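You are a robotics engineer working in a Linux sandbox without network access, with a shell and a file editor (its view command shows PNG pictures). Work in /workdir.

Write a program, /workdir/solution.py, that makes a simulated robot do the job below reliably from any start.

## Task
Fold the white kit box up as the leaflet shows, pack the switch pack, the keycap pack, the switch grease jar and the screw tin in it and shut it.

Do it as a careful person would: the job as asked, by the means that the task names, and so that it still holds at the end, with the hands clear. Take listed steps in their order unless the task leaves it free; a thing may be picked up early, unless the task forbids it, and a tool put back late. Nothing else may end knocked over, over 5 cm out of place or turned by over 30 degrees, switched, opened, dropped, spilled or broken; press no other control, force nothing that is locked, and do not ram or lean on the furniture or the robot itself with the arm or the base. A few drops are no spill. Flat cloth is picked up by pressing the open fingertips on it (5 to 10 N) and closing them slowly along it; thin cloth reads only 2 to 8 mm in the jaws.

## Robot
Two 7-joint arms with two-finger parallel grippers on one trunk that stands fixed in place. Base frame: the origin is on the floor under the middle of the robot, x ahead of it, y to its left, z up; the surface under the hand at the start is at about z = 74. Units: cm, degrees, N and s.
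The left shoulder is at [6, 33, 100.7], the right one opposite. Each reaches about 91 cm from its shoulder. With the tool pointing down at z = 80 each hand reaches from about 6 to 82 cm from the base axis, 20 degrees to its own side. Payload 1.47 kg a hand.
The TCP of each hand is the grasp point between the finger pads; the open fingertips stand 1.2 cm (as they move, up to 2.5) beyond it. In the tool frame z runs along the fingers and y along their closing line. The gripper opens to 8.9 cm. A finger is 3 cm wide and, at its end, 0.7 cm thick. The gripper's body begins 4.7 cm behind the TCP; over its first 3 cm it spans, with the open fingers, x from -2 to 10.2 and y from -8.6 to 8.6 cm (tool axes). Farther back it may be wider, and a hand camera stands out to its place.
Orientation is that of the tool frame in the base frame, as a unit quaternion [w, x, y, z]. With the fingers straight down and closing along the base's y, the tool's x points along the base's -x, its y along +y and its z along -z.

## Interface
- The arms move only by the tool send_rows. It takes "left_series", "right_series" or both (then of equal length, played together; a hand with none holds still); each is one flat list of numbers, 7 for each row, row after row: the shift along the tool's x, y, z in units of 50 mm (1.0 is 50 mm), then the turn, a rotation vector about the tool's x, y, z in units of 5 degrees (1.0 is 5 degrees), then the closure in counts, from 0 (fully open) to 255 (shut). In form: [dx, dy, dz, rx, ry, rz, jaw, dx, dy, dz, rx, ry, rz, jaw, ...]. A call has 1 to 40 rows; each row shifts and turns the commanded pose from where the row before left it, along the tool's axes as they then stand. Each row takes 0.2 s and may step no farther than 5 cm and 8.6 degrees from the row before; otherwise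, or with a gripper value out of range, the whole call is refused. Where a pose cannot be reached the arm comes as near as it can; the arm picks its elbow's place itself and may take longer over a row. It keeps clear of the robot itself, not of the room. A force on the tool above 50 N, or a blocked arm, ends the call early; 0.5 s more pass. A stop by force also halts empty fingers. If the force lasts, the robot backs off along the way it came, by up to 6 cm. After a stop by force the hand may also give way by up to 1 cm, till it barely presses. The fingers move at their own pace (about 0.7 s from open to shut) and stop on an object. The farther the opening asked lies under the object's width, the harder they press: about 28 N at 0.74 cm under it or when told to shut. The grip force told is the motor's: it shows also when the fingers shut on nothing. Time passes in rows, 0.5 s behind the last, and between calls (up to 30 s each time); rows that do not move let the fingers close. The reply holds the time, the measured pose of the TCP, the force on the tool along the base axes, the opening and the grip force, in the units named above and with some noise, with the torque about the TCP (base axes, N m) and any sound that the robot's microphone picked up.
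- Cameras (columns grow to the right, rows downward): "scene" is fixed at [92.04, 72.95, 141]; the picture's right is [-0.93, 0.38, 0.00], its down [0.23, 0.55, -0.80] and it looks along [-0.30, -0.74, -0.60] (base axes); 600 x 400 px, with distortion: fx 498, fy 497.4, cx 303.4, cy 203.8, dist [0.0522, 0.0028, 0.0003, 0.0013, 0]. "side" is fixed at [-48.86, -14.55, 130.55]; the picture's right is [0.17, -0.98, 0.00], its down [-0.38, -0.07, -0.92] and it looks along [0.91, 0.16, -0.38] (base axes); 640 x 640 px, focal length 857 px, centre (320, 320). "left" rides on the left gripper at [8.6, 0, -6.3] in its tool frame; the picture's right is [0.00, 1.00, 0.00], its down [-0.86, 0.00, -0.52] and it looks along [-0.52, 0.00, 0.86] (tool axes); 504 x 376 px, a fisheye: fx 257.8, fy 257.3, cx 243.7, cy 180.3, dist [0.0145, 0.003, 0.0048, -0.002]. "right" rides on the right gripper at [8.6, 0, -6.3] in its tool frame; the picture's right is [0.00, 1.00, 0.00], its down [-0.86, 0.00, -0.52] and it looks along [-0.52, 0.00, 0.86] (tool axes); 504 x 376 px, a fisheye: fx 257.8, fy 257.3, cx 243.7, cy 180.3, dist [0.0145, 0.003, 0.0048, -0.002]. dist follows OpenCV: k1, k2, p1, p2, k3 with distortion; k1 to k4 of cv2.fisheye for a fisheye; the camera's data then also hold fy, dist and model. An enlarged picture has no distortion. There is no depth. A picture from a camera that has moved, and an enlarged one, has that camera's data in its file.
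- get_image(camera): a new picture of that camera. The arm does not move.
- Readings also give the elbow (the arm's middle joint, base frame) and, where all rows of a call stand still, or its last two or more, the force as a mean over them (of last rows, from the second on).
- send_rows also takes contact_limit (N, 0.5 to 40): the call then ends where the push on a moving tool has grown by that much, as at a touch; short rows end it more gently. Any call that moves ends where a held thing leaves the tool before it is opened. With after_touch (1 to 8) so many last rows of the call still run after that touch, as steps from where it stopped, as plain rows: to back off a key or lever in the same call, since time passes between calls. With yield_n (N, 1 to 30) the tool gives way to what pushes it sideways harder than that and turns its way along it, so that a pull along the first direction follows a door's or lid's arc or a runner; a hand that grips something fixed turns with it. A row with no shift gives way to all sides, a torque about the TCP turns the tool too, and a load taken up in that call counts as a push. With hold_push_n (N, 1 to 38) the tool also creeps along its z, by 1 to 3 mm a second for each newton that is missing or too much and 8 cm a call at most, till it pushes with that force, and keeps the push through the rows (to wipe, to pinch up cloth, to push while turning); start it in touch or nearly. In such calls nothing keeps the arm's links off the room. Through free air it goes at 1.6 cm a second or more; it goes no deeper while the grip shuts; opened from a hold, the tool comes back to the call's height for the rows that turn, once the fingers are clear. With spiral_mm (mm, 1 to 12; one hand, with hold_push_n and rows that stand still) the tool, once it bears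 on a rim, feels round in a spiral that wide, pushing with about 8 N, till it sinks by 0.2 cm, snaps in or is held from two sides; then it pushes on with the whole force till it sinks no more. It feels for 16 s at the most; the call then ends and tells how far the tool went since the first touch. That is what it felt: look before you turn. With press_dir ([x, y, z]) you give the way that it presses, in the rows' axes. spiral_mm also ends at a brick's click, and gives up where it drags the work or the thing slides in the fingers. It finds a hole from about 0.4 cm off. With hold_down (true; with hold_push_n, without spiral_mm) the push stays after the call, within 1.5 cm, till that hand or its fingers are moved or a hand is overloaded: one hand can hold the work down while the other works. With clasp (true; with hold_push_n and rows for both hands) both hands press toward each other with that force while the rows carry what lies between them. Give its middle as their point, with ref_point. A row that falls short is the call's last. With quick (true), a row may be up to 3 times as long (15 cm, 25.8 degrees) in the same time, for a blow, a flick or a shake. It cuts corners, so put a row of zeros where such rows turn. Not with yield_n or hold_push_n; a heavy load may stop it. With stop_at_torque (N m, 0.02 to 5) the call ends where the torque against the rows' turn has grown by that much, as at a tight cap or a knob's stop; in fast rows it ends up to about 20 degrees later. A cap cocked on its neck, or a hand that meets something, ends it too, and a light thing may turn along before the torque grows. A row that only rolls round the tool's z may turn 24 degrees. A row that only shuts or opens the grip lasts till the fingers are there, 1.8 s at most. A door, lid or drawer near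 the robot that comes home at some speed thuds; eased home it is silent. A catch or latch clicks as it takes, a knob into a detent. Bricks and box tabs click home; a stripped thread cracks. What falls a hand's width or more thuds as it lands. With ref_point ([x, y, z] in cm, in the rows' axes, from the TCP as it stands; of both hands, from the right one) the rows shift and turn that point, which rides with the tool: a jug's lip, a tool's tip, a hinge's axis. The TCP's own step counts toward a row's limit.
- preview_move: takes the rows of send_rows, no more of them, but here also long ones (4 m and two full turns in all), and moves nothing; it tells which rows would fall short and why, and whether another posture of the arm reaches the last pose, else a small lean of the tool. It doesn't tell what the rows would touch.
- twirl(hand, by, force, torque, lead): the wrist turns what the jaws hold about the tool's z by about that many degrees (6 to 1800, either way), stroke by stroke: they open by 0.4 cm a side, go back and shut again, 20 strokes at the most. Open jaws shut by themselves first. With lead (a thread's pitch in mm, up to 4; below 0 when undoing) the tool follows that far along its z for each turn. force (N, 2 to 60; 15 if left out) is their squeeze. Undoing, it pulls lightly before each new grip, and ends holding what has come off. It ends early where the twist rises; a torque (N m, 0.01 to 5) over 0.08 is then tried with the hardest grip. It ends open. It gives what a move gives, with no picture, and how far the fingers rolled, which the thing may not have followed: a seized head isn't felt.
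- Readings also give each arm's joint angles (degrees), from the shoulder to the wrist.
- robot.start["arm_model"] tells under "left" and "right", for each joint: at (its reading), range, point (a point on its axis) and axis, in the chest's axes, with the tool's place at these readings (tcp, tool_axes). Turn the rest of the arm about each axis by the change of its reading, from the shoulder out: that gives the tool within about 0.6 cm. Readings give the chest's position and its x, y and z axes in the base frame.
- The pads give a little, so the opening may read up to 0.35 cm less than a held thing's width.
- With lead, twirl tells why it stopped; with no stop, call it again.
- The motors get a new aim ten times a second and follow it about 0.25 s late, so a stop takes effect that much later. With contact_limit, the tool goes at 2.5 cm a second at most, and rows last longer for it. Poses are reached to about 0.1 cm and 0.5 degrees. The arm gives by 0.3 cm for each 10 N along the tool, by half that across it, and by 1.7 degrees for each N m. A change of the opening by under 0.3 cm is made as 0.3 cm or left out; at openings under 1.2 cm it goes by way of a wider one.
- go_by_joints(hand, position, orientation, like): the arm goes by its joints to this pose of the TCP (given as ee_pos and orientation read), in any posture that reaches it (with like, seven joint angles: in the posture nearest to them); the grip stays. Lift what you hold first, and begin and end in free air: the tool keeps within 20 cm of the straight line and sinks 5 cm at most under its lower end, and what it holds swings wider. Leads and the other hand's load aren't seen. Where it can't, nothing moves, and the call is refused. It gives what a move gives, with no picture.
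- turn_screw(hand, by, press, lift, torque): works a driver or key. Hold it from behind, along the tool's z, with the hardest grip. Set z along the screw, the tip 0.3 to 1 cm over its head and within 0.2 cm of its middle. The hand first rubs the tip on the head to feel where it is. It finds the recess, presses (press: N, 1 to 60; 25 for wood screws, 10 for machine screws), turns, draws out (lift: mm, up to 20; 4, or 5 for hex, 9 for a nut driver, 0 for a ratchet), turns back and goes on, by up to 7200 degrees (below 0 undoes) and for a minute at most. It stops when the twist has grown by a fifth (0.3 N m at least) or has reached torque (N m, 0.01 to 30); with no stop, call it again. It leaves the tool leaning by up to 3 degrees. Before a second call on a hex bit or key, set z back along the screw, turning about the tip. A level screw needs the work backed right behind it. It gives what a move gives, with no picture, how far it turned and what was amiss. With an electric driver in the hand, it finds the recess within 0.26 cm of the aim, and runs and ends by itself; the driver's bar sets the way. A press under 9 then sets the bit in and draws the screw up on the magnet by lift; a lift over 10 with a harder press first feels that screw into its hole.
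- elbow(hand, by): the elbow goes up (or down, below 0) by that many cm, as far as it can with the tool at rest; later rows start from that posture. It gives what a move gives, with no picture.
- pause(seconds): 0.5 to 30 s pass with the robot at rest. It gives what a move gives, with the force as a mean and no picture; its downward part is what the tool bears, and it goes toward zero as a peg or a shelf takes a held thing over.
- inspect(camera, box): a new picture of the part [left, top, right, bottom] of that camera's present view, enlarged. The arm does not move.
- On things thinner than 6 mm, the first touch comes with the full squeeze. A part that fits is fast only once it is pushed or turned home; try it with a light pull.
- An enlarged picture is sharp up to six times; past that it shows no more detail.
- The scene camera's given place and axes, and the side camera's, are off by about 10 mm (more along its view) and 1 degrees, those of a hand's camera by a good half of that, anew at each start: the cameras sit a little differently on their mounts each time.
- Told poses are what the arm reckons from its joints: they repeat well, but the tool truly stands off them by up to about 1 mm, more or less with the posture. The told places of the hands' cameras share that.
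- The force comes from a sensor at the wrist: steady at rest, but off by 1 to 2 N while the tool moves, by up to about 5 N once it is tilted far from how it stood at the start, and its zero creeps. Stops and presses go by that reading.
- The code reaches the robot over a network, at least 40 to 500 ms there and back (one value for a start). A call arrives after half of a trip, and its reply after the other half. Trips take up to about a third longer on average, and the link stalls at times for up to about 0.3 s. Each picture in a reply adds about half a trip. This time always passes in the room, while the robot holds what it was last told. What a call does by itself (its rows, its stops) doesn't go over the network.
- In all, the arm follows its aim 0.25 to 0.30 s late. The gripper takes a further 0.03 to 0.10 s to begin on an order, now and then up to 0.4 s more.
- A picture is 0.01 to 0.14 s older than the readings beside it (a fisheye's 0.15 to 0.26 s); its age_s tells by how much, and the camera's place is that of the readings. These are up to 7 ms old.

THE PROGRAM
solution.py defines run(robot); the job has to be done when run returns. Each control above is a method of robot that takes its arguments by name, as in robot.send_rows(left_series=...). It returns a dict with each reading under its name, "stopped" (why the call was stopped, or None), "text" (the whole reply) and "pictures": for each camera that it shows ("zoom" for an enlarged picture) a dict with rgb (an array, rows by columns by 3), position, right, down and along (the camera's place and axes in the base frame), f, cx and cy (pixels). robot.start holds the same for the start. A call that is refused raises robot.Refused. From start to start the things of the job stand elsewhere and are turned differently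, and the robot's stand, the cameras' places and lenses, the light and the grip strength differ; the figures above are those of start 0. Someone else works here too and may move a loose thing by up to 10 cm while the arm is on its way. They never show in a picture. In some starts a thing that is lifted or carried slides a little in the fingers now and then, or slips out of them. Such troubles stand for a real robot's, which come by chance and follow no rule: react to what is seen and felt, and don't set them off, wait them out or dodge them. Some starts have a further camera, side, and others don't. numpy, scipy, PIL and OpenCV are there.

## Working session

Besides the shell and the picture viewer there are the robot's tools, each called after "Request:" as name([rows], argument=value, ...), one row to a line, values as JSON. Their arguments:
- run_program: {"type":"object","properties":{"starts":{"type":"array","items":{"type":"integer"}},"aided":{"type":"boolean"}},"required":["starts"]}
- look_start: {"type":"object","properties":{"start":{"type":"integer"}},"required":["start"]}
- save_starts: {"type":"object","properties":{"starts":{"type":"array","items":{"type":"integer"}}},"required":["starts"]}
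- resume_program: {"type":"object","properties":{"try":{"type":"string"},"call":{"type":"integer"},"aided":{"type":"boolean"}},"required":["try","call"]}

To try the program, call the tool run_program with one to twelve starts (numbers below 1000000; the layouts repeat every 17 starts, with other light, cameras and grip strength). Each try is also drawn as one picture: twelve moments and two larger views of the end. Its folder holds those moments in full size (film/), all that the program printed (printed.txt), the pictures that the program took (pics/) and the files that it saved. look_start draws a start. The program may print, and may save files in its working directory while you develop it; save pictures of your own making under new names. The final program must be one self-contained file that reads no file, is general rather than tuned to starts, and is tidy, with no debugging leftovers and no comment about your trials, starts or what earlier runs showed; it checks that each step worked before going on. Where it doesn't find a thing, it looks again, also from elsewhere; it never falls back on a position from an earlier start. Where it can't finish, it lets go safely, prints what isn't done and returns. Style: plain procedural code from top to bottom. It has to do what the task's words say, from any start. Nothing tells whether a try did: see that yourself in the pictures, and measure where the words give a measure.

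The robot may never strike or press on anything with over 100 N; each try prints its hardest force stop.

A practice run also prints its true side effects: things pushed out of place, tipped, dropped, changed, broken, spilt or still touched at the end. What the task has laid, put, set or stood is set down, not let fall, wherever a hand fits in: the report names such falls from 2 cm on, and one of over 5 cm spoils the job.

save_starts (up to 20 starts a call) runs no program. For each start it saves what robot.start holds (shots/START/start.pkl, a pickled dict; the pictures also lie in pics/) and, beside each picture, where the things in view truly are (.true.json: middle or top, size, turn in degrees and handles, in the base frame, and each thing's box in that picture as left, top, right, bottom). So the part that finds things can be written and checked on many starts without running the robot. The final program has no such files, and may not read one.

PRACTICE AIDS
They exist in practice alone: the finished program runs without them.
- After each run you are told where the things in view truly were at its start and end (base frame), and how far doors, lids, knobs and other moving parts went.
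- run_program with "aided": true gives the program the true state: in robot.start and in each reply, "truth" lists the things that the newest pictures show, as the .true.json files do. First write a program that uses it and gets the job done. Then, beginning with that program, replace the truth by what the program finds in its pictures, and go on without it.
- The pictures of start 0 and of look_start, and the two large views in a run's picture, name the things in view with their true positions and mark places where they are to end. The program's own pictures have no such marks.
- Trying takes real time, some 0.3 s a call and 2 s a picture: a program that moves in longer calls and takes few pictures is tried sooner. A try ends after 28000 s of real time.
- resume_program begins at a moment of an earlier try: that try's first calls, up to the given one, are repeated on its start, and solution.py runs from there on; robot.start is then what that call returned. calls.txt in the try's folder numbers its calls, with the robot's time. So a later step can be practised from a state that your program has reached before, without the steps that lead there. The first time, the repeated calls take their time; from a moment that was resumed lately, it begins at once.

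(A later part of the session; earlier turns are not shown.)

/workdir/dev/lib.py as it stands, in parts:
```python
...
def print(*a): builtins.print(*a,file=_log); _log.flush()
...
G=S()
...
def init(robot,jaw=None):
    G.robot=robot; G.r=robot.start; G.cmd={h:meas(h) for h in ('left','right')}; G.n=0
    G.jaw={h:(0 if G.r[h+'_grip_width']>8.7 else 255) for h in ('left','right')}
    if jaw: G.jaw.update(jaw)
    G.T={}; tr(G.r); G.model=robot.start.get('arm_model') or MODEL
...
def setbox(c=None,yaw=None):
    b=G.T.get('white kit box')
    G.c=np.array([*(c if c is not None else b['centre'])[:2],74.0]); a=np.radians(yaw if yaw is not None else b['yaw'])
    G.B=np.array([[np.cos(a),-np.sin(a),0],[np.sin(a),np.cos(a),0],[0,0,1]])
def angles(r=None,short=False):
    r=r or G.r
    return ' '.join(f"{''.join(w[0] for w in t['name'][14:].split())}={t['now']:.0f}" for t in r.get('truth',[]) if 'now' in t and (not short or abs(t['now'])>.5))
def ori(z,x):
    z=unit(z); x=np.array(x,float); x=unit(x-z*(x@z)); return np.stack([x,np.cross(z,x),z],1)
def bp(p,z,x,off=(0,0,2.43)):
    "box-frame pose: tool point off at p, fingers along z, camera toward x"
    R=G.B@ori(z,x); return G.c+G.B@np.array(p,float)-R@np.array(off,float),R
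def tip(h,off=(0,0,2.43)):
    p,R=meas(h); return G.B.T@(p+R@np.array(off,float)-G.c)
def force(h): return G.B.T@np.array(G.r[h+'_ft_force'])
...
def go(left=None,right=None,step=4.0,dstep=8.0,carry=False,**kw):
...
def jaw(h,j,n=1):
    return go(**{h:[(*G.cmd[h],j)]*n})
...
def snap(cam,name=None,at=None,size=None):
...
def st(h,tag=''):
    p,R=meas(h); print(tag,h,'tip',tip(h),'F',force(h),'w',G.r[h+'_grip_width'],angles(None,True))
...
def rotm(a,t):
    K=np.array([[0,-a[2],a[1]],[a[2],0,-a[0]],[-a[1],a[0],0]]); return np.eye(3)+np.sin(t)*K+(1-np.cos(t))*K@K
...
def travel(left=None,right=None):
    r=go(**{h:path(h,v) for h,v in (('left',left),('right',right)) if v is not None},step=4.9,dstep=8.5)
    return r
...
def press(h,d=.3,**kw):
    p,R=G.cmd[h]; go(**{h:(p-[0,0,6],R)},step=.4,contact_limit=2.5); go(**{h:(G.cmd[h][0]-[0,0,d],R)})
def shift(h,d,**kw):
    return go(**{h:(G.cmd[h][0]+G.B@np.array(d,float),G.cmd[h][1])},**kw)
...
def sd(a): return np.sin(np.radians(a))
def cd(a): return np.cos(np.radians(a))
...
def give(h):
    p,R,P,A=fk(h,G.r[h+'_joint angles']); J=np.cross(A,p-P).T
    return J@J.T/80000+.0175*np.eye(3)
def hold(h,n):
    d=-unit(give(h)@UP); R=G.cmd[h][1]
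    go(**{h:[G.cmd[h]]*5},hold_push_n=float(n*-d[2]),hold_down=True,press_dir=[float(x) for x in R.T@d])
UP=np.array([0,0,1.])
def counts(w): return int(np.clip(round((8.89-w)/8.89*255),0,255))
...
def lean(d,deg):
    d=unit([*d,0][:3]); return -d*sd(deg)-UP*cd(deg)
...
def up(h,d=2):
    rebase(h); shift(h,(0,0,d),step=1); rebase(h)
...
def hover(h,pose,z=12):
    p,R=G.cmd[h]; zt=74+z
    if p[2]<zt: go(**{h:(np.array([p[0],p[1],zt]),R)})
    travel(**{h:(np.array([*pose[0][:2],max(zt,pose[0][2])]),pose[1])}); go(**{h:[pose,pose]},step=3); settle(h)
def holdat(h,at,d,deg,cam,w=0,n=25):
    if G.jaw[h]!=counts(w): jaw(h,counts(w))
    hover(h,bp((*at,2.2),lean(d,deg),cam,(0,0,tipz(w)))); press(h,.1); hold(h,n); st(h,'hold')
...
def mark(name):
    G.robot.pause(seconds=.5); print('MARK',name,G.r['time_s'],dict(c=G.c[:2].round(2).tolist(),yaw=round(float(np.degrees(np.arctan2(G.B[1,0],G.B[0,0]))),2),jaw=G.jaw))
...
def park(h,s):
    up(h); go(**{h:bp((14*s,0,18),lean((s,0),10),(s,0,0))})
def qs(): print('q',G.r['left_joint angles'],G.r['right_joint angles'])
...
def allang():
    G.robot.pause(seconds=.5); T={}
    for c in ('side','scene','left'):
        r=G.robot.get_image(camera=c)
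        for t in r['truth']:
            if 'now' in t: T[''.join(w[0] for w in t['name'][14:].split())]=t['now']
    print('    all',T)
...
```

View /workdir/runs/037_start7/s01.png

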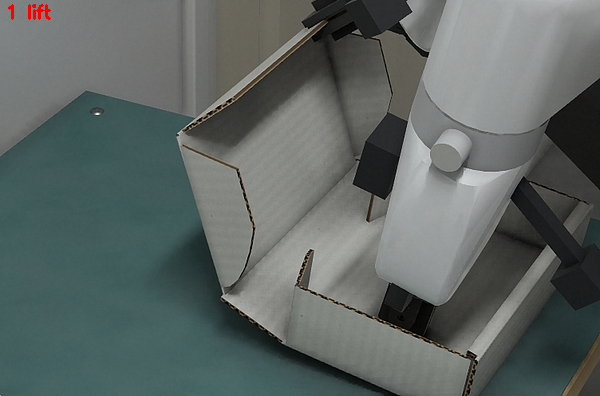

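View /workdir/runs/037_start7/s03.png

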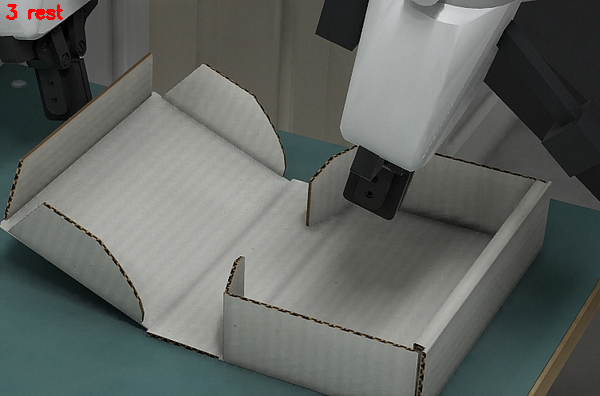

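```bash
cd /workdir; ls; ls dev; ls shots/7 shots/7/pics; python3 -c "
import json
t=json.load(open('shots/7/pics/000_scene.true.json'))
print(json.dumps(t)[:6000])
"; cat dev/mont.py dev/mk.sh dev/lay.py
```

```text
dev
pics
runs
shots
solution.py
start0
cams.json
fitc.py
geom.py
lay.py
lib.py
m.png
mk.sh
mont.py
o2.py
o3.py
o4.py
ortho.py
scenes0.png
scenes1.png
summ.py
tab.py
tables.json
shots/7:
pics
start.pkl

shots/7/pics:
000_left.json
000_left.png
000_left.true.json
000_right.json
000_right.png
000_right.true.json
000_scene.json
000_scene.png
000_scene.true.json
000_side.json
000_side.png
000_side.true.json
{"time_s": 0.0, "things": [{"name": "white kit box", "centre": [44.2, -10.4, 74.1], "size": [20.3, 12.3, 0.3], "yaw": -136.0, "tilt": 0, "foot_top_z": [74.0, 74.3], "box": [326, 186, 422, 252]}, {"name": "switch pack", "centre": [61.3, 1.4, 74.9], "size": [6.6, 3.6, 1.9], "yaw": -37.0, "tilt": 0, "foot_top_z": [74.0, 75.9], "box": [292, 248, 332, 275]}, {"name": "white kit box inside", "top": [44.3, -10.5, 74.3], "size": [17.6, 8.6], "yaw": -136.0}, {"name": "keycap pack", "centre": [64.4, 8.9, 74.8], "size": [6.2, 4.2, 1.6], "yaw": 129.0, "tilt": 0, "foot_top_z": [74.0, 75.6], "box": [285, 276, 328, 310]}, {"name": "switch grease jar", "centre": [72.3, 13.4, 75.0], "size": [3.2, 3.2, 2.0], "yaw": -65.0, "tilt": 0, "foot_top_z": [74.0, 76.0], "box": [256, 308, 277, 331]}, {"name": "screw tin", "centre": [78.7, 18.2, 74.8], "size": [3.8, 3.8, 1.7], "yaw": -49.0, "tilt": 0, "foot_top_z": [74.0, 75.7], "box": [218, 338, 244, 364]}, {"name": "white kit box right back ear", "centre": [41.2, -25.3, 74.1], "handles": [[42.9, -26.4, 74.1]], "moves": "turns", "axis": [-0.71, -0.7, 0.0], "pivot": [39.2, -23.4, 74.1], "now": 0.0, "shut_open": [90.0, 0.0], "box": [350, 173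, 379, 186]}, {"name": "white kit box back wall", "centre": [50.2, -16.5, 74.1], "moves": "turns", "axis": [-0.71, -0.7, 0.0], "pivot": [48.5, -14.8, 74.1], "now": -0.0, "shut_open": [90.0, 0.0], "box": [306, 180, 370, 233]}, {"name": "white kit box right side", "centre": [35.2, -19.2, 74.1], "moves": "turns", "axis": [-0.7, 0.71, 0.0], "pivot": [36.9, -17.5, 74.1], "now": 0.0, "shut_open": [90.0, 0.0], "box": [371, 176, 428, 199]}, {"name": "white kit box right lid wing", "centre": [47.8, -30.5, 74.1], "handles": [[47.6, -32.3, 74.1]], "moves": "turns", "axis": [-0.7, 0.71, 0.0], "pivot": [48.9, -29.1, 74.1], "now": 0.0, "shut_open": [90.0, 0.0], "box": [311, 164, 349, 180]}, {"name": "white kit box lid", "centre": [55.8, -22.3, 74.1], "moves": "turns", "axis": [-0.71, -0.7, 0.0], "pivot": [51.9, -18.2, 74.1], "now": -0.0, "shut_open": [90.0, 0.0], "box": [261, 169, 350, 224]}, {"name": "white kit box front wall", "centre": [38.2, -4.3, 74.1], "moves": "turns", "axis": [0.71, 0.7, 0.0], "pivot": [39.9, -6.0, 74.1], "now": -0.0, "shut_open": [90.0, 0.0], "box": [383, 200, 444, 259]}, {"name": "white kit box right front ear", "centre": [29.1, -12.9, 74.1], "handles": [[27.8, -11.0, 74.1]], "moves": "turns", "axis": [0.71, 0.7, 0.0], "pivot": [31.1, -15.1, 74.1], "now": -0.0, "shut_open": [90.0, 0.0], "box": [421, 190, 453, 207]}, {"name": "white kit box wall top", "centre": [36.3, -2.3, 74.1], "moves": "turns", "axis": [0.71, 0.7, 0.0], "pivot": [36.5, -2.6, 74.1], "now": -0.0, "shut_open": [90.0, 0.0], "box": [408, 206, 446, 259]}, {"name": "white kit box left back ear", "centre": [59.1, -7.7, 74.1], "handles": [[59.9, -9.9, 74.1]], "moves": "turns", "axis": [-0.71, -0.7, 0.0], "pivot": [57.3, -5.7, 74.1], "now": 0.0, "shut_open": [90.0, 0.0], "box": [295, 225, 327, 245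]}, {"name": "white kit box left side", "centre": [53.2, -1.6, 74.1], "moves": "turns", "axis": [0.7, -0.71, 0.0], "pivot": [51.4, -3.3, 74.1], "now": 0.0, "shut_open": [90.0, 0.0], "box": [316, 233, 382, 265]}]}
import sys,glob,os
from PIL import Image
run=sorted(glob.glob('/workdir/runs/*'))[-1] if len(sys.argv)<2 or sys.argv[1]=='-' else glob.glob(f'/workdir/runs/{sys.argv[1]}*')[0]
fs=sorted(glob.glob(run+'/s[0-9]*.png'))
cols=int(sys.argv[2]) if len(sys.argv)>2 else 3
w=int(sys.argv[3]) if len(sys.argv)>3 else 500
if len(sys.argv)>4: fs=[fs[int(k)-1] for k in sys.argv[4].split(',')]
ims=[Image.open(f) for f in fs]; ims=[i.resize((w,int(i.height*w/i.width)),Image.LANCZOS) for i in ims]
rows=[ims[k:k+cols] for k in range(0,len(ims),cols)]
W=Image.new('RGB',(w*cols,sum(max(i.height for i in r) for r in rows) or 1)); y=0
for r in rows:
    for k,i in enumerate(r): W.paste(i,(k*w,y))
    y+=max(i.height for i in r)
W.save('/workdir/dev/m.png'); print(run)
#!/bin/bash
cat /workdir/dev/lib.py - > /workdir/solution.py
import json,numpy as np,glob
T=json.load(open('/workdir/dev/tables.json'))
def truth(s):
    D={}
    for f in glob.glob(f'/workdir/shots/{s}/pics/*.true.json'):
        j=json.load(open(f))
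        for t in (j if isinstance(j,list) else j.get('things',j.get('truth',[]))): D[t['name']]=t
    return D
def frame(s):
    yaw,c=T[str(s)]; a=np.radians(yaw); U=np.array([np.cos(a),np.sin(a)]); V=np.array([-U[1],U[0]]); return np.array(c),U,V,yaw
def tc(s,p):
    c,U,V,_=frame(s); d=np.array(p[:2])-c; return np.array([-d@U,d@V])
```

```bash
cd /workdir; cat >> dev/lib.py <<'E'
def ear2(h,s,f,a0=60,a1=170,r=4.0,tl=0,zt=1.2):
    z=lean((s,0),tl); cam=(s,0,0); H=np.array([s*10.15,f*5.83,0])
    def Q(a,extra=0):
        d=np.array([-s*sd(a),f*cd(a),0]); n=np.array([s*cd(a),f*sd(a),0])
        c=np.array([s*np.clip((90-a)/25,-1,1)*(1.2 if a<90 else 1.4),f*1.0,0])
        return bp(H+r*d+n*(.15+extra)+c+UP*zt,z,cam)
    hover(h,Q(a0,1),10)
    for b0,b1 in ((a0,135),(135,160),(160,a1)):
        go(**{h:[Q(a) for a in np.arange(b0,b1,7)]+[Q(b1)]*2},step=.8); st(h,f'ear{b1}')
    go(**{h:[Q(a) for a in np.arange(a1,65,-10)]},step=1.5); shift(h,(0,0,8),step=2); st(h,'off')
def flatten(h,H,e,L,cam,M,top=178):
    H=np.array([*H,0.]); e=np.array([*e,0.]); z=-UP; R=ori(z,cam); off=(-1.5*np.sign(R[:,0]@e),0,2.43)
    N=lambda a:e*sd(a)-UP*cd(a)
    def P(r,k,F=np.zeros(3)):
        p,R=bp(H+e*r+UP*k,z,cam,off); return p-C@G.B@F,R
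    C=np.zeros((3,3)); hover(h,P(1.6,2.6),8); C=give(h); q=L-.9
    def over(a): return P(q*cd(a)+.15*sd(a),.15+q*sd(a)-.15*cd(a),N(a)*M/q*np.interp(a,[85,180],[0,1]))
    for a0,a1 in ((90,160),(160,170),(170,top)):
        go(**{h:[over(a) for a in np.arange(a0,a1,5)]+[over(a1)]*2},step=.6); print('  ',a1,'pad',tip(h,off),'F',force(h),angles(None,True))
    go(**{h:[over(a) for a in np.arange(top,85,-10)]+[P(1.5,q),P(1.5,L+2)]},step=1.5); st(h,'off')
def winglift(top=92,cam=(0,1,0),t0=30,v=17.3):
    h='right'; U=np.array([1.,0,0]); O=np.array([0,6.15,.15])
    def P(b,back=0):
        Rb=rotm(U,np.radians(b)); z=Rb@lean((0,1),t0); p=O+Rb@(np.array([9.65,v,1.5])-O)
        return bp(p-z*back,z,Rb@np.array(cam,float))
    jaw(h,counts(3)); hover(h,P(0,5),10); go(right=P(0),step=1.5); jaw(h,255); st(h,'pinch'); qs()
    for a0,a1 in ((0,20),(20,45),(45,70),(70,top)):
        go(right=[P(f) for f in np.arange(a0,a1,4)]+[P(a1)]*2,step=1.2,carry=True); st(h,a1); print('    L',force('left'))
    snap('scene','lift',(0,6,8),44); qs()
    go(right=[P(f) for f in np.arange(top,46,-4)]+[P(46)]*2,step=1.5,carry=True); st(h,'down'); jaw(h,counts(3))
    go(right=P(46,6)); st(h,'free')
E
dev/mk.sh <<'E'
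def run(robot):
    init(robot,dict(left=255,right=255)); setbox((40.0,-10.55),-135.7)
    up('right',8); up('left',4)
    travel(left=bp((-14,0,18),lean((-1,0),10),(-1,0,0)))
    holdat('right',(4.5,0),(1,0),12,(1,0,0),n=20)
    ear2('left',-1,1); park('right',1)
    holdat('left',(-4.5,0),(-1,0),12,(-1,0,0),n=25); qs()
    ear2('right',1,1); snap('scene','ears',(0,8,3),36)
    flatten('right',(9.71,17.7),(1,0),3.93,(1,0,0),26)
    flatten('right',(0,22.27),(0,1),3.93,(0,1,0),44)
    flatten('right',(-9.71,17.7),(-1,0),3.93,(1,0,0),26)
    snap('scene','flat',(0,8,3),36); allang(); mark('creased')
    winglift(); snap('scene','rest',(0,6,8),44); allang(); mark('raised')
E
```

```text
(no output)
```

Request:
resume_program(try="033_start7", call=214, aided=true)

```text
start 7: the program ran to its end; ended at 536 s after 82 calls; force stops 0; side effects: parts box is still touched; picture: runs/038_start7/film.png
truly, at the start (base frame, cm): white kit box middle [44.2, -10.4, 74.1], turned -136.0 degrees; switch pack middle [61.3, 1.4, 74.9], turned -37.0 degrees; white kit box inside top [44.3, -10.5, 74.3], turned -136.0 degrees; keycap pack middle [64.4, 8.9, 74.8], turned 129.0 degrees; switch grease jar middle [72.3, 13.4, 75.0], turned -65.0 degrees; screw tin middle [78.7, 18.2, 74.8], turned -49.0 degrees; white kit box right back ear middle [41.2, -25.3, 74.1], turned to 0.0 degrees (shut 90.0, open 0.0); white kit box back wall middle [50.2, -16.5, 74.1], turned to -0.0 degrees (shut 90.0, open 0.0); white kit box right side middle [35.2, -19.2, 74.1], turned to 0.0 degrees (shut 90.0, open 0.0); white kit box right lid wing middle [47.8, -30.5, 74.1], turned to 0.0 degrees (shut 90.0, open 0.0); white kit box lid middle [55.8, -22.3,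 74.1], turned to -0.0 degrees (shut 90.0, open 0.0); white kit box front wall middle [38.2, -4.3, 74.1], turned to -0.0 degrees (shut 90.0, open 0.0); white kit box right front ear middle [29.1, -12.9, 74.1], turned to -0.0 degrees (shut 90.0, open 0.0); white kit box wall top middle [36.3, -2.3, 74.1], turned to -0.0 degrees (shut 90.0, open 0.0); white kit box left back ear middle [59.1, -7.7, 74.1], turned to 0.0 degrees (shut 90.0, open 0.0); white kit box left side middle [53.2, -1.6, 74.1], turned to 0.0 degrees (shut 90.0, open 0.0)
truly, at the end (base frame, cm): white kit box middle [40.0, -10.3, 74.1], turned -137.0 degrees; switch pack middle [61.3, 1.4, 74.9], turned -37.0 degrees; white kit box inside top [40.1, -10.4, 74.3], turned -137.0 degrees; keycap pack middle [64.4, 8.9, 74.8], turned 129.0 degrees; switch grease jar middle [72.3, 13.4, 75.0], turned -65.0 degrees; screw tin middle [78.7, 18.2, 74.8], turned -49.0 degrees; white kit box left side middle [47.4, -3.3, 76.6], turned to 88.7 degrees (shut 90.0, open 0.0); white kit box left back ear middle [49.4, -9.4, 76.6], turned to 90.0 degrees (shut 90.0, open 0.0); white kit box left front ear middle [41.3, -1.1, 76.6], turned to 89.6 degrees (shut 90.0, open 0.0); white kit box inner wall middle [36.2, -6.3, 76.7], turned to 98.5 degrees (shut 90.0, open 0.0); white kit box front wall middle [35.7, -5.8, 76.6], turned to 89.5 degrees (shut 90.0, open 0.0); white kit box wall top middle [36.0, -6.0, 79.0], turned to 80.5 degrees (shut 90.0, open 0.0); white kit box back wall middle [45.6, -16.3, 75.5], turned to 33.7 degrees (shut 90.0, open 0.0); white kit box right lid wing middle [42.6, -27.3, 81.5], turned to 89.7 degrees (shut 90.0, open 0.0); white kit box right front ear middle [30.7, -11.0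, 76.6], turned to 89.6 degrees (shut 90.0, open 0.0); white kit box right back ear middle [38.5, -19.7, 76.6], turned to 89.8 degrees (shut 90.0, open 0.0)
truly, parts that move: white kit box right back ear turns from 90 (shut) to 0 (open) degrees: 0 at the start, 0 to 168.1 on the way, 89.8 at the end; white kit box back wall turns from 90 (shut) to 0 (open) degrees: -0 at the start, -0.1 to 77.6 on the way, 33.7 at the end; white kit box right side turns from 90 (shut) to 0 (open) degrees: 0 at the start, 0 to 88.7 on the way, 88.7 at the end; white kit box right lid wing turns from 90 (shut) to 0 (open) degrees: 0 at the start, 0 to 172 on the way, 89.7 at the end; white kit box lid turns from 90 (shut) to 0 (open) degrees: -0 at the start, -1.4 to 4.1 on the way, -0.9 at the end; white kit box front wall turns from 90 (shut) to 0 (open) degrees: -0 at the start, -0 to 89.5 on the way, 89.5 at the end; white kit box right front ear turns from 90 (shut) to 0 (open) degrees: -0 at the start, -0 to 89.6 on the way, 89.6 at the end; white kit box wall top turns from 90 (shut) to 0 (open) degrees: -0 at the start, -0 to 80.5 on the way, 80.5 at the end
```

```bash
cd /workdir; cat runs/038*/log.txt; python3 dev/mont.py - 2 600
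```

```text
hold right tip [4.39 0.11 0.58] F [-2.42  1.24 19.5 ] w 0.0 rs=89 rbe=72 iw=99 fw=90 wt=80 lbe=73 ls=89 rlw=81
ear135 left tip [-5.81  4.14  1.24] F [0.35 0.36 0.  ] w 0.0 lbe=130 rs=89 ls=89 rbe=72 iw=99 fw=90 wt=80 llw=84
ear160 left tip [-7.23  3.12  1.22] F [ 0.49  0.64 -0.2 ] w 0.0 lbe=158 ls=89 rs=89 rbe=72 iw=99 fw=90 wt=80 llw=84
ear170 left tip [-7.85  2.94  1.22] F [ 0.78  0.08 -0.3 ] w 0.0 lbe=168 ls=89 rs=89 rbe=72 iw=99 fw=90 wt=80 llw=84
off left tip [-7.39  8.3   9.23] F [-0.14  0.14 -0.1 ] w 0.0 rs=89 rbe=72 iw=99 fw=90 wt=80 lbe=90 ls=89 llw=84
hold left tip [-4.49  0.05  0.55] F [ 1.71 -0.97 24.2 ] w 0.0 ls=89 lbe=90 iw=99 fw=90 wt=80 rbe=72 rs=89 llw=84
q [82.7, 41.6, -45.2, 106.9, 52.4, 53.6, 53.3] [10.6, -52.1, 13.2, 162.8, 16.9, 60.5, 148.1]
ear135 right tip [5.76 4.13 1.2 ] F [-0.85  0.27  0.3 ] w 0.0 rbe=130 ls=89 rs=89 lbe=90 iw=99 fw=90 wt=80 rlw=81
ear160 right tip [7.16 3.21 1.24] F [-0.92  0.34 -0.3 ] w 0.0 rbe=157 rs=89 ls=89 lbe=90 iw=99 fw=90 wt=80 rlw=81
ear170 right tip [7.83 3.01 1.18] F [-1.07  0.76  0.  ] w 0.0 rbe=168 rs=89 ls=89 lbe=90 iw=99 fw=90 wt=80 rlw=81
off right tip [7.36 8.39 9.27] F [-0.22  0.49  0.  ] w 0.0 ls=89 lbe=90 iw=99 fw=90 wt=80 rbe=90 rs=89 rlw=81
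snap 1 ears ls=89 lbe=90 lfe=90 iw=99 fw=90 wt=80 rbe=90 bw=0 rs=89 rlw=81
   160 pad [ 6.77 17.7   1.25] F [-0.44  1.27  2.7 ] rlw=162 ls=89 lbe=90 lfe=90 iw=99 fw=90 wt=80 lf=87
   170 pad [ 6.7  17.65  0.73] F [-0.65  1.19  3.2 ] rlw=172 ls=89 lbe=90 lfe=90 iw=99 fw=90 wt=80 lf=87
   178 pad [ 6.69 17.64  0.68] F [ 2.93 -2.44 13.7 ] rlw=172 ls=89 lbe=90 lfe=90 iw=99 fw=90 wt=80 lf=87
off right tip [12.64 17.78  5.97] F [-0.43  0.14 -0.1 ] w 0.0 ls=89 lbe=90 lfe=90 rlw=98 iw=99 fw=90 wt=80 rbe=90 lf=87
   160 pad [ 0.11 19.03  0.75] F [-0.8   2.18  4.5 ] lf=172 ls=89 lbe=90 lfe=90 iw=99 fw=90 wt=80 rlw=98
   170 pad [ 0.1  19.02  0.72] F [ 2.18  0.95 14.1 ] lf=172 ls=89 lbe=90 lfe=90 iw=99 fw=90 wt=80 rlw=98
   178 pad [ 0.13 19.04  0.69] F [ 5.19 -2.27 24.7 ] lf=172 ls=89 lbe=90 lfe=90 iw=99 fw=90 wt=80 rlw=98
off right tip [ 0.08 25.35  5.88] F [-0.21  0.21 -0.4 ] w 0.0 ls=89 lbe=90 lfe=90 lf=100 iw=99 fw=90 wt=80 rbe=90
   160 pad [-6.57 17.69  0.84] F [-1.49  0.34  1.5 ] llw=171 ls=89 lbe=90 lfe=90 iw=99 fw=90 wt=80 lf=100
   170 pad [-6.54 17.69  0.71] F [0.92 0.22 8.1 ] llw=172 ls=89 lbe=90 lfe=90 iw=99 fw=90 wt=80 lf=100
   178 pad [-6.54 17.69  0.68] F [ 3.   -2.08 15.3 ] llw=172 ls=89 lbe=90 lfe=90 iw=99 fw=90 wt=80 lf=100
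off right tip [-12.71  17.71   6.03] F [-0.    0.28 -0.3 ] w 0.0 ls=89 lbe=90 lfe=90 iw=99 llw=100 fw=90 wt=80 rbe=90 lf=100
snap 2 flat ls=89 lbe=90 lfe=90 iw=99 llw=100 fw=90 wt=80 bw=0 rbe=90 lf=100
    all {'ls': 88.7, 'lbe': 90.0, 'lfe': 89.6, 'llw': 99.6, 'iw': 98.6, 'fw': 89.5, 'wt': 80.5, 'bw': 0.1, 'rbe': 89.8, 'lf': 100.5}
MARK creased 503.9 {'c': [40.0, -10.55], 'yaw': -135.7, 'jaw': {'left': 255, 'right': 255}}
pinch right tip [ 9.69 17.32  1.49] F [0.71 0.15 0.2 ] w 0.28 rlw=90 ls=89 lbe=90 lfe=90 iw=99 fw=90 wt=80 lf=100
q [82.7, 41.4, -45.1, 107.1, 52.3, 53.3, 53.3] [-20.5, 23.2, 15.2, 122.3, 15.0, 59.3, 29.9]
20 right tip [ 9.66 16.24  5.1 ] F [ 1.53  2.28 -3.6 ] w 0.28 rlw=90 ls=89 lbe=90 lfe=90 iw=99 fw=90 wt=80 bw=17 lf=100 l=3
    L [ 1.49 -0.62 24.3 ]
45 right tip [ 9.69 13.21  8.91] F [ 0.94  3.69 -1.4 ] w 0.28 rlw=90 ls=89 lbe=90 lfe=90 iw=99 fw=90 wt=80 bw=42 lf=100 l=4
    L [ 1.08 -1.47 24.3 ]
70 right tip [ 9.67  8.85 11.08] F [2.15 3.49 1.8 ] w 0.28 rlw=90 ls=89 lbe=90 lfe=90 iw=99 fw=90 wt=80 bw=66 lf=100 l=4
    L [ 1.43 -1.4  24.6 ]
92 right tip [ 9.9   5.19 11.32] F [-0.54 15.62 10.6 ] w 0.28 rlw=89 ls=89 lfe=90 lbe=90 iw=98 fw=90 wt=80 bw=78 rbe=90 lf=93
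    L [  3.03 -10.36  29.2 ]
snap 3 lift rlw=88 ls=89 lfe=90 lbe=90 iw=98 fw=90 wt=80 bw=78 rbe=90 lf=93
q [84.1, 39.6, -45.0, 110.6, 54.5, 48.7, 51.1] [-25.1, -36.3, 87.6, 156.3, -32.8, 48.0, 129.4]
down right tip [ 9.8  12.99  8.96] F [ 2.96  0.46 -1.1 ] w 0.32 rlw=90 ls=89 lbe=90 lfe=90 iw=98 fw=90 wt=80 bw=44 lf=96 l=-1
free right tip [ 9.58 11.29 14.71] F [-0.29  0.28  0.1 ] w 3.0 ls=89 lbe=90 lfe=90 iw=98 fw=90 wt=80 bw=34 rlw=90 rbe=90 lf=96
snap 4 rest ls=89 lbe=90 lfe=90 iw=98 fw=90 wt=80 bw=34 rlw=90 rbe=90 lf=96
    all {'ls': 88.7, 'lbe': 90.0, 'lfe': 89.6, 'iw': 98.5, 'fw': 89.5, 'wt': 80.5, 'bw': 33.7, 'rlw': 89.7, 'rbe': 89.8, 'lf': 96.5}
MARK raised 533.0 {'c': [40.0, -10.55], 'yaw': -135.7, 'jaw': {'left': 255, 'right': 169}}
/workdir/runs/038_start7
```

View /workdir/dev/m.png

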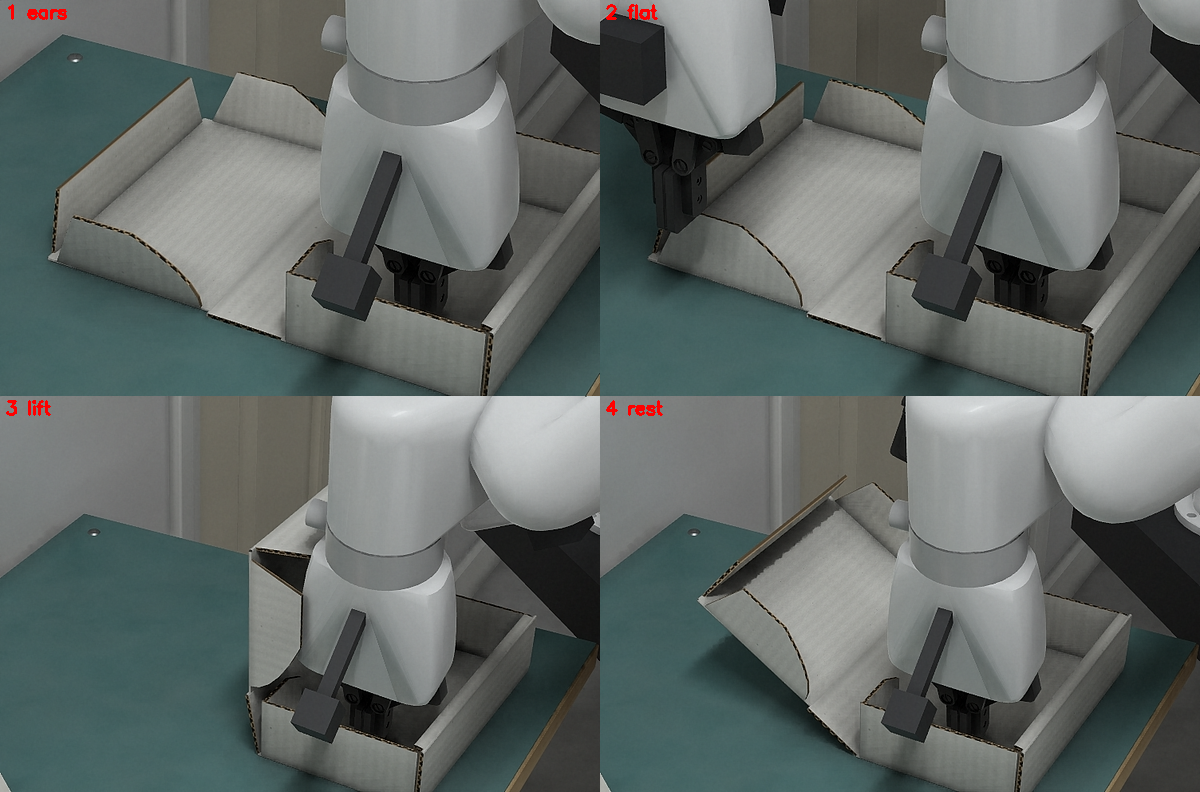

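```bash
cd /workdir; grep -n "pause" runs/038*/calls.txt | tail -5; cat >> dev/lib.py <<'E'
def winglift(top=92,cam=(0,1,0),t0=30,v=17.3,w=98):
    h='right'; U=np.array([1.,0,0]); O=np.array([0,6.15,.15]); Rw=rotm((0,1,0),np.radians(90-w))
    def P(b,back=0):
        Rb=rotm(U,np.radians(b)); z=Rb@Rw@lean((0,1),t0); p=O+Rb@(np.array([9.71,v,.15])+Rw@UP*1.35-O)
        return bp(p-z*back,z,Rb@Rw@np.array(cam,float))
    jaw(h,counts(3)); hover(h,P(0,5),10); go(right=P(0),step=1.5); jaw(h,255); st(h,'pinch'); qs()
    for a0,a1 in ((0,70),(70,80),(80,top)):
        go(right=[P(f) for f in np.arange(a0,a1,4)]+[P(a1)]*2,step=1.2,carry=True); st(h,a1); print('    L',force('left'))
    snap('scene','lift',(0,6,8),44); qs()
    go(right=[P(f) for f in np.arange(top,46,-4)]+[P(46)]*2,step=1.5,carry=True); st(h,'down'); jaw(h,counts(3))
    go(right=P(46,6)); st(h,'free')
def lidpose(b,l,u=3,r=8.8):
    a=b+l; t=np.interp(a,[46,100,170],[25,25,0]); z=lean((0,1),t)
    H=np.array([u,6.15+4.83*cd(b),.15+4.83*sd(b)]); D=np.array([0,cd(a),sd(a)]); N=np.array([0,sd(a),-cd(a)])
    if a<90-t: p=H+11.29*D+.15*N+z*(11.29-r)
    else: p=H+r*D+.15*N
    return bp(p,z,(0,1,0),(-1.5,0,2.43))
def lidto(pts):
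    h='right'; go(right=[lidpose(*p) for p in pts]+[lidpose(*pts[-1])],step=1,dstep=4)
    print('  ',pts[-1],'pad',tip(h,(-1.5,0,2.43)),'F',force(h),'L',force('left'),angles(None,True))
E
dev/mk.sh <<'E'
def run(robot):
    init(robot,dict(left=255,right=255)); setbox((40.0,-10.55),-135.7)
    up('left',8)
    holdat('left',(-4,-1),(-.5,-1),16,(0,-1,0),n=25); qs()
    winglift(); snap('scene','rest',(0,6,8),44); up('left',8); allang(); mark('raised')
    h='left'; hover(h,bp((-5,-5.9,6.5),lean((0,-1),22),(0,-1,0),(-1.2,0,2.43)),14); press(h,.1); hold(h,15); st(h,'hold'); qs()
    jaw('right',255); hover('right',lidpose(36,0),22); qs()
    lidto([(b,0) for b in range(40,66,4)])
    lidto([(67,5),(69,10),(72,15),(75,22)]); snap('scene','97',(0,4,8),40); allang()
    lidto([(78,28),(81,34),(84,40),(86,46),(87,52)]); snap('scene','139',(0,0,6),36); allang()
    lidto([(87,57),(87,62),(87,66)]); snap('scene','153',(0,-2,6),30); allang()
    lidto([(87,70),(87,74),(87,78)]); snap('scene','165',(0,-2,6),30); allang()
    up('left',.3); shift('left',(0,-3,4)); shift('left',(-3,-3,6))
    lidto([(88,82),(89,86),(90,90)]); snap('scene','180',(0,-2,6),30); allang()
    shift('right',(0,0,-1),step=.2,contact_limit=15); st('right','home'); allang()
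    up('right',8); snap('scene','free',(0,0,6),36); allang()
E
```

```text
214:214 396.5 s pause
271:271 505.4 s pause
275:275 507.2 s pause
292:292 534.5 s pause
296:296 536.3 s pause
```

Request:
resume_program(try="038_start7", call=275, aided=true)

```text
start 7: the program ran to its end; ended at 602 s after 86 calls; force stops 0; side effects: none; picture: runs/039_start7/film.png
truly, at the start (base frame, cm): white kit box middle [44.2, -10.4, 74.1], turned -136.0 degrees; switch pack middle [61.3, 1.4, 74.9], turned -37.0 degrees; white kit box inside top [44.3, -10.5, 74.3], turned -136.0 degrees; keycap pack middle [64.4, 8.9, 74.8], turned 129.0 degrees; switch grease jar middle [72.3, 13.4, 75.0], turned -65.0 degrees; screw tin middle [78.7, 18.2, 74.8], turned -49.0 degrees; white kit box right back ear middle [41.2, -25.3, 74.1], turned to 0.0 degrees (shut 90.0, open 0.0); white kit box back wall middle [50.2, -16.5, 74.1], turned to -0.0 degrees (shut 90.0, open 0.0); white kit box right side middle [35.2, -19.2, 74.1], turned to 0.0 degrees (shut 90.0, open 0.0); white kit box right lid wing middle [47.8, -30.5, 74.1], turned to 0.0 degrees (shut 90.0, open 0.0); white kit box lid middle [55.8, -22.3, 74.1], turned to -0.0 degrees (shut 90.0, open 0.0); white kit box front wall middle [38.2, -4.3, 74.1], turned to -0.0 degrees (shut 90.0, open 0.0); white kit box right front ear middle [29.1, -12.9, 74.1], turned to -0.0 degrees (shut 90.0, open 0.0); white kit box wall top middle [36.3, -2.3, 74.1], turned to -0.0 degrees (shut 90.0, open 0.0); white kit box left back ear middle [59.1, -7.7, 74.1], turned to 0.0 degrees (shut 90.0, open 0.0); white kit box left side middle [53.2, -1.6, 74.1], turned to 0.0 degrees (shut 90.0, open 0.0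)
truly, at the end (base frame, cm): white kit box middle [39.9, -10.4, 74.1], turned -136.0 degrees; switch pack middle [61.3, 1.4, 74.9], turned -37.0 degrees; white kit box inside top [40.0, -10.6, 74.3], turned -136.0 degrees; keycap pack middle [64.4, 8.9, 74.8], turned 129.0 degrees; switch grease jar middle [72.3, 13.4, 75.0], turned -65.0 degrees; screw tin middle [78.7, 18.2, 74.8], turned -49.0 degrees; white kit box wall top middle [35.9, -6.2, 79.0], turned to 80.5 degrees (shut 90.0, open 0.0); white kit box inner wall middle [36.1, -6.5, 76.7], turned to 98.5 degrees (shut 90.0, open 0.0); white kit box front wall middle [35.6, -6.0, 76.6], turned to 89.5 degrees (shut 90.0, open 0.0); white kit box right front ear middle [30.6, -11.3, 76.6], turned to 89.6 degrees (shut 90.0, open 0.0); white kit box right side middle [32.6, -17.5, 76.6], turned to 88.7 degrees (shut 90.0, open 0.0); white kit box right back ear middle [38.6, -19.8, 76.6], turned to 89.8 degrees (shut 90.0, open 0.0); white kit box back wall middle [45.6, -16.4, 75.4], turned to 31.4 degrees (shut 90.0, open 0.0); white kit box left front ear middle [41.1, -1.2, 76.6], turned to 89.6 degrees (shut 90.0, open 0.0); white kit box left back ear middle [49.4, -9.4, 76.6], turned to 89.9 degrees (shut 90.0, open 0.0); white kit box left side middle [47.3, -3.3, 76.6], turned to 88.7 degrees (shut 90.0, open 0.0)
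truly, parts that move: white kit box right back ear turns from 90 (shut) to 0 (open) degrees: 0 at the start, 0 to 168.1 on the way, 89.8 at the end; white kit box back wall turns from 90 (shut) to 0 (open) degrees: -0 at the start, -0.1 to 71 on the way, 31.4 at the end; white kit box right side turns from 90 (shut) to 0 (open) degrees: 0 at the start, 0 to 88.7 on the way, 88.7 at the end; white kit box right lid wing turns from 90 (shut) to 0 (open) degrees: 0 at the start, 0 to 172 on the way, 98.1 at the end; white kit box lid turns from 90 (shut) to 0 (open) degrees: -0 at the start, -3.2 to 1.6 on the way, 0.5 at the end; white kit box front wall turns from 90 (shut) to 0 (open) degrees: -0 at the start, -0 to 89.5 on the way, 89.5 at the end; white kit box right front ear turns from 90 (shut) to 0 (open) degrees: -0 at the start, -0 to 89.6 on the way, 89.6 at the end; white kit box wall top turns from 90 (shut) to 0 (open) degrees: -0 at the start, -0 to 80.5 on the way, 80.5 at the end
```

```bash
cd /workdir; cat runs/039*/log.txt; python3 dev/mont.py - 3 500
```

```text
hold left tip [-4.01 -0.99  0.67] F [ 0.08  4.67 22.1 ] w 0.0 iw=99 ls=89 fw=90 wt=80 llw=100 lbe=90 rbe=90 rs=89 lf=100
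q [100.6, 40.8, -55.8, 121.8, 74.2, 38.2, 129.1] [17.6, 31.2, 1.2, 98.6, -1.2, 50.3, 155.1]
pinch right tip [ 9.52 17.27  1.49] F [-1.06 -0.08  0.  ] w 0.32 rlw=98 iw=99 ls=89 fw=90 wt=80 lbe=90 lf=100 rbe=90
q [100.6, 40.8, -55.8, 121.8, 74.1, 38.2, 129.2] [-15.1, 26.3, 12.4, 116.7, 10.2, 65.1, 38.6]
70 right tip [ 9.57  8.72 11.1 ] F [ 1.89  1.51 -4.7 ] w 0.28 rlw=98 iw=98 ls=89 fw=90 wt=80 lbe=90 bw=68 lf=100 l=2 rbe=90
    L [ 0.24  3.11 23.2 ]
   >> ['right hand out of reach, approached as far as the arm can: row 2 (row 2: the arm would meet the other arm; short by 0.3 cm and 1.0']
80 right tip [ 9.56  8.24 11.25] F [ 3.09  1.73 -4.5 ] w 0.28 rlw=98 iw=98 ls=89 fw=90 wt=80 lbe=90 bw=71 lf=100 l=1 rbe=90
    L [ 0.25  2.97 23.1 ]
   >> ['right hand out of reach, approached as far as the arm can: row 2 (row 2: the arm would meet the other arm; short by 0.9 cm and 4.0']
92 right tip [ 9.53  8.25 11.25] F [ 2.81  1.87 -4.4 ] w 0.28 rlw=98 iw=98 ls=89 fw=90 wt=80 lbe=90 bw=71 lf=100 l=1 rbe=90
    L [-0.03  2.69 23.1 ]
snap 1 lift rlw=98 lfe=90 iw=98 ls=89 fw=90 wt=80 lbe=90 bw=71 lf=100 l=1
q [100.6, 40.7, -55.8, 121.9, 74.0, 38.3, 129.3] [0.1, -13.6, 41.8, 151.6, -42.3, 53.4, 123.9]
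down right tip [ 9.47 15.4   6.51] F [-0.69 -1.14 -0.9 ] w 0.32 rlw=98 lfe=90 iw=98 ls=89 fw=90 wt=80 lbe=90 lf=100 l=-3 bw=29
free right tip [ 8.79 15.79 12.3 ] F [-0.29  0.7  -0.5 ] w 3.0 lfe=90 iw=98 ls=89 fw=90 wt=80 lbe=90 rlw=98 lf=100 bw=28 l=-2
snap 2 rest lfe=90 iw=98 ls=89 fw=90 wt=80 lbe=90 rlw=98 lf=100 bw=28 l=-2
    all {'wt': 80.5, 'rlw': 98.2, 'lfe': 89.6, 'iw': 98.5, 'fw': 89.5, 'ls': 88.7, 'lf': 100.4, 'lbe': 90.0, 'l': -2.1, 'bw': 28.5}
MARK raised 546.9 {'c': [40.0, -10.55], 'yaw': -135.7, 'jaw': {'left': 255, 'right': 169}}
hold left tip [-5.03 -7.05  4.76] F [-2.06  0.47 13.9 ] w 0.0 lfe=90 wt=80 fw=90 iw=98 rlw=98 ls=89 lf=100 l=-2 lbe=90 rbe=90
q [119.5, 24.3, -64.6, 140.6, 73.3, 16.5, 126.8] [-4.8, -2.7, 12.6, 132.5, -0.4, 57.7, 57.6]
   >> ['the right wrist leant on something, up to 43 N', 'stopped in row 7 (right hand): the arm was blocked (hand on something outside); the commanded pose is now the measured one']
q [119.5, 24.2, -64.5, 140.7, 73.2, 16.3, 126.8] [-9.0, 22.9, 8.9, 110.8, 15.4, 65.1, 36.6]
   (64, 0) pad [ 3.05 12.29 12.28] F [-0.22  0.35 -0.3 ] L [-0.27 -0.71  0.8 ] lfe=90 wt=80 lf=101 fw=90 iw=98 rlw=98 ls=89 llw=100 bw=31
   (75, 22) pad [ 3.06  6.53 13.51] F [-0.07  0.21 -0.1 ] L [-0.28 -0.29  0.5 ] lfe=90 wt=80 fw=90 iw=98 ls=89 lf=101 rlw=98 rbe=90 bw=31
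snap 3 97 lfe=90 wt=80 fw=90 iw=98 ls=89 lf=101 rlw=98 l=0 rbe=90 bw=31
    all {'lfe': 89.6, 'wt': 80.5, 'fw': 89.5, 'iw': 98.5, 'ls': 88.7, 'lf': 100.8, 'rlw': 98.1, 'l': 0.5, 'rbe': 89.8, 'bw': 31.4}
   (87, 52) pad [ 3.04 -0.15 10.78] F [-0.21  0.21  0.  ] L [-0.34 -0.78  0.3 ] lfe=90 wt=80 fw=90 iw=98 ls=89 rbe=90 rs=89 bw=31 lbe=90 rlw=98
snap 4 139 lfe=90 wt=80 fw=90 iw=98 ls=89 rbe=90 rs=89 bw=31 lbe=90 rlw=98
    all {'lfe': 89.6, 'wt': 80.5, 'fw': 89.5, 'iw': 98.5, 'ls': 88.7, 'rbe': 89.8, 'rs': 88.7, 'bw': 31.4, 'lbe': 89.9, 'rlw': 98.1}
   (87, 66) pad [ 3.06 -1.39  9.04] F [-0.29  0.56 -0.2 ] L [-0.49 -0.5   0.3 ] lfe=90 wt=80 fw=90 iw=98 ls=89 rbe=90 rs=89 bw=31 lbe=90 rlw=98
snap 5 153 lfe=90 wt=80 fw=90 iw=98 ls=89 rbe=90 rs=89 bw=31 lbe=90 rlw=98
    all {'lfe': 89.6, 'wt': 80.5, 'fw': 89.5, 'iw': 98.5, 'ls': 88.7, 'rbe': 89.8, 'rs': 88.7, 'bw': 31.4, 'lbe': 89.9, 'rlw': 98.1}
   (87, 78) pad [ 3.06 -2.13  7.35] F [-0.28  0.14  0.1 ] L [-0.77 -0.65  0.1 ] lfe=90 wt=80 fw=90 iw=98 rs=89 rbe=90 ls=89 bw=31 lbe=90 rlw=98
snap 6 165 lfe=90 wt=80 fw=90 iw=98 rs=89 rbe=90 ls=89 bw=31 lbe=90 rlw=98
    all {'lfe': 89.6, 'wt': 80.5, 'fw': 89.5, 'iw': 98.5, 'rs': 88.7, 'rbe': 89.8, 'ls': 88.7, 'bw': 31.4, 'lbe': 89.9, 'rlw': 98.1}
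   (90, 90) pad [ 3.09 -2.68  5.01] F [-0.35  0.07  0.1 ] L [-0.71 -0.15 -0.5 ] wt=80 iw=98 fw=90 rs=89 rbe=90 bw=31 lfe=90 lbe=90 ls=89
snap 7 180 wt=80 iw=98 fw=90 rs=89 rbe=90 bw=31 lfe=90 lbe=90 ls=89 l=0
    all {'wt': 80.5, 'iw': 98.5, 'fw': 89.5, 'rs': 88.7, 'rbe': 89.8, 'bw': 31.4, 'lfe': 89.6, 'lbe': 89.9, 'ls': 88.7, 'l': 0.5}
home right tip [ 3.02 -1.09  4.03] F [-0.5   0.21  0.1 ] w 0.0 wt=80 iw=98 fw=90 rs=89 rbe=90 bw=31 lfe=90 lbe=90 ls=89
    all {'wt': 80.5, 'iw': 98.5, 'fw': 89.5, 'rs': 88.7, 'rbe': 89.8, 'bw': 31.4, 'lfe': 89.6, 'lbe': 89.9, 'ls': 88.7, 'l': 0.5}
snap 8 free wt=80 iw=98 fw=90 rs=89 rbe=90 bw=31 lfe=90 lbe=90 ls=89 rlw=98
    all {'wt': 80.5, 'iw': 98.5, 'fw': 89.5, 'rs': 88.7, 'rbe': 89.8, 'bw': 31.4, 'lfe': 89.6, 'lbe': 89.9, 'ls': 88.7, 'rlw': 98.1}
/workdir/runs/039_start7
```

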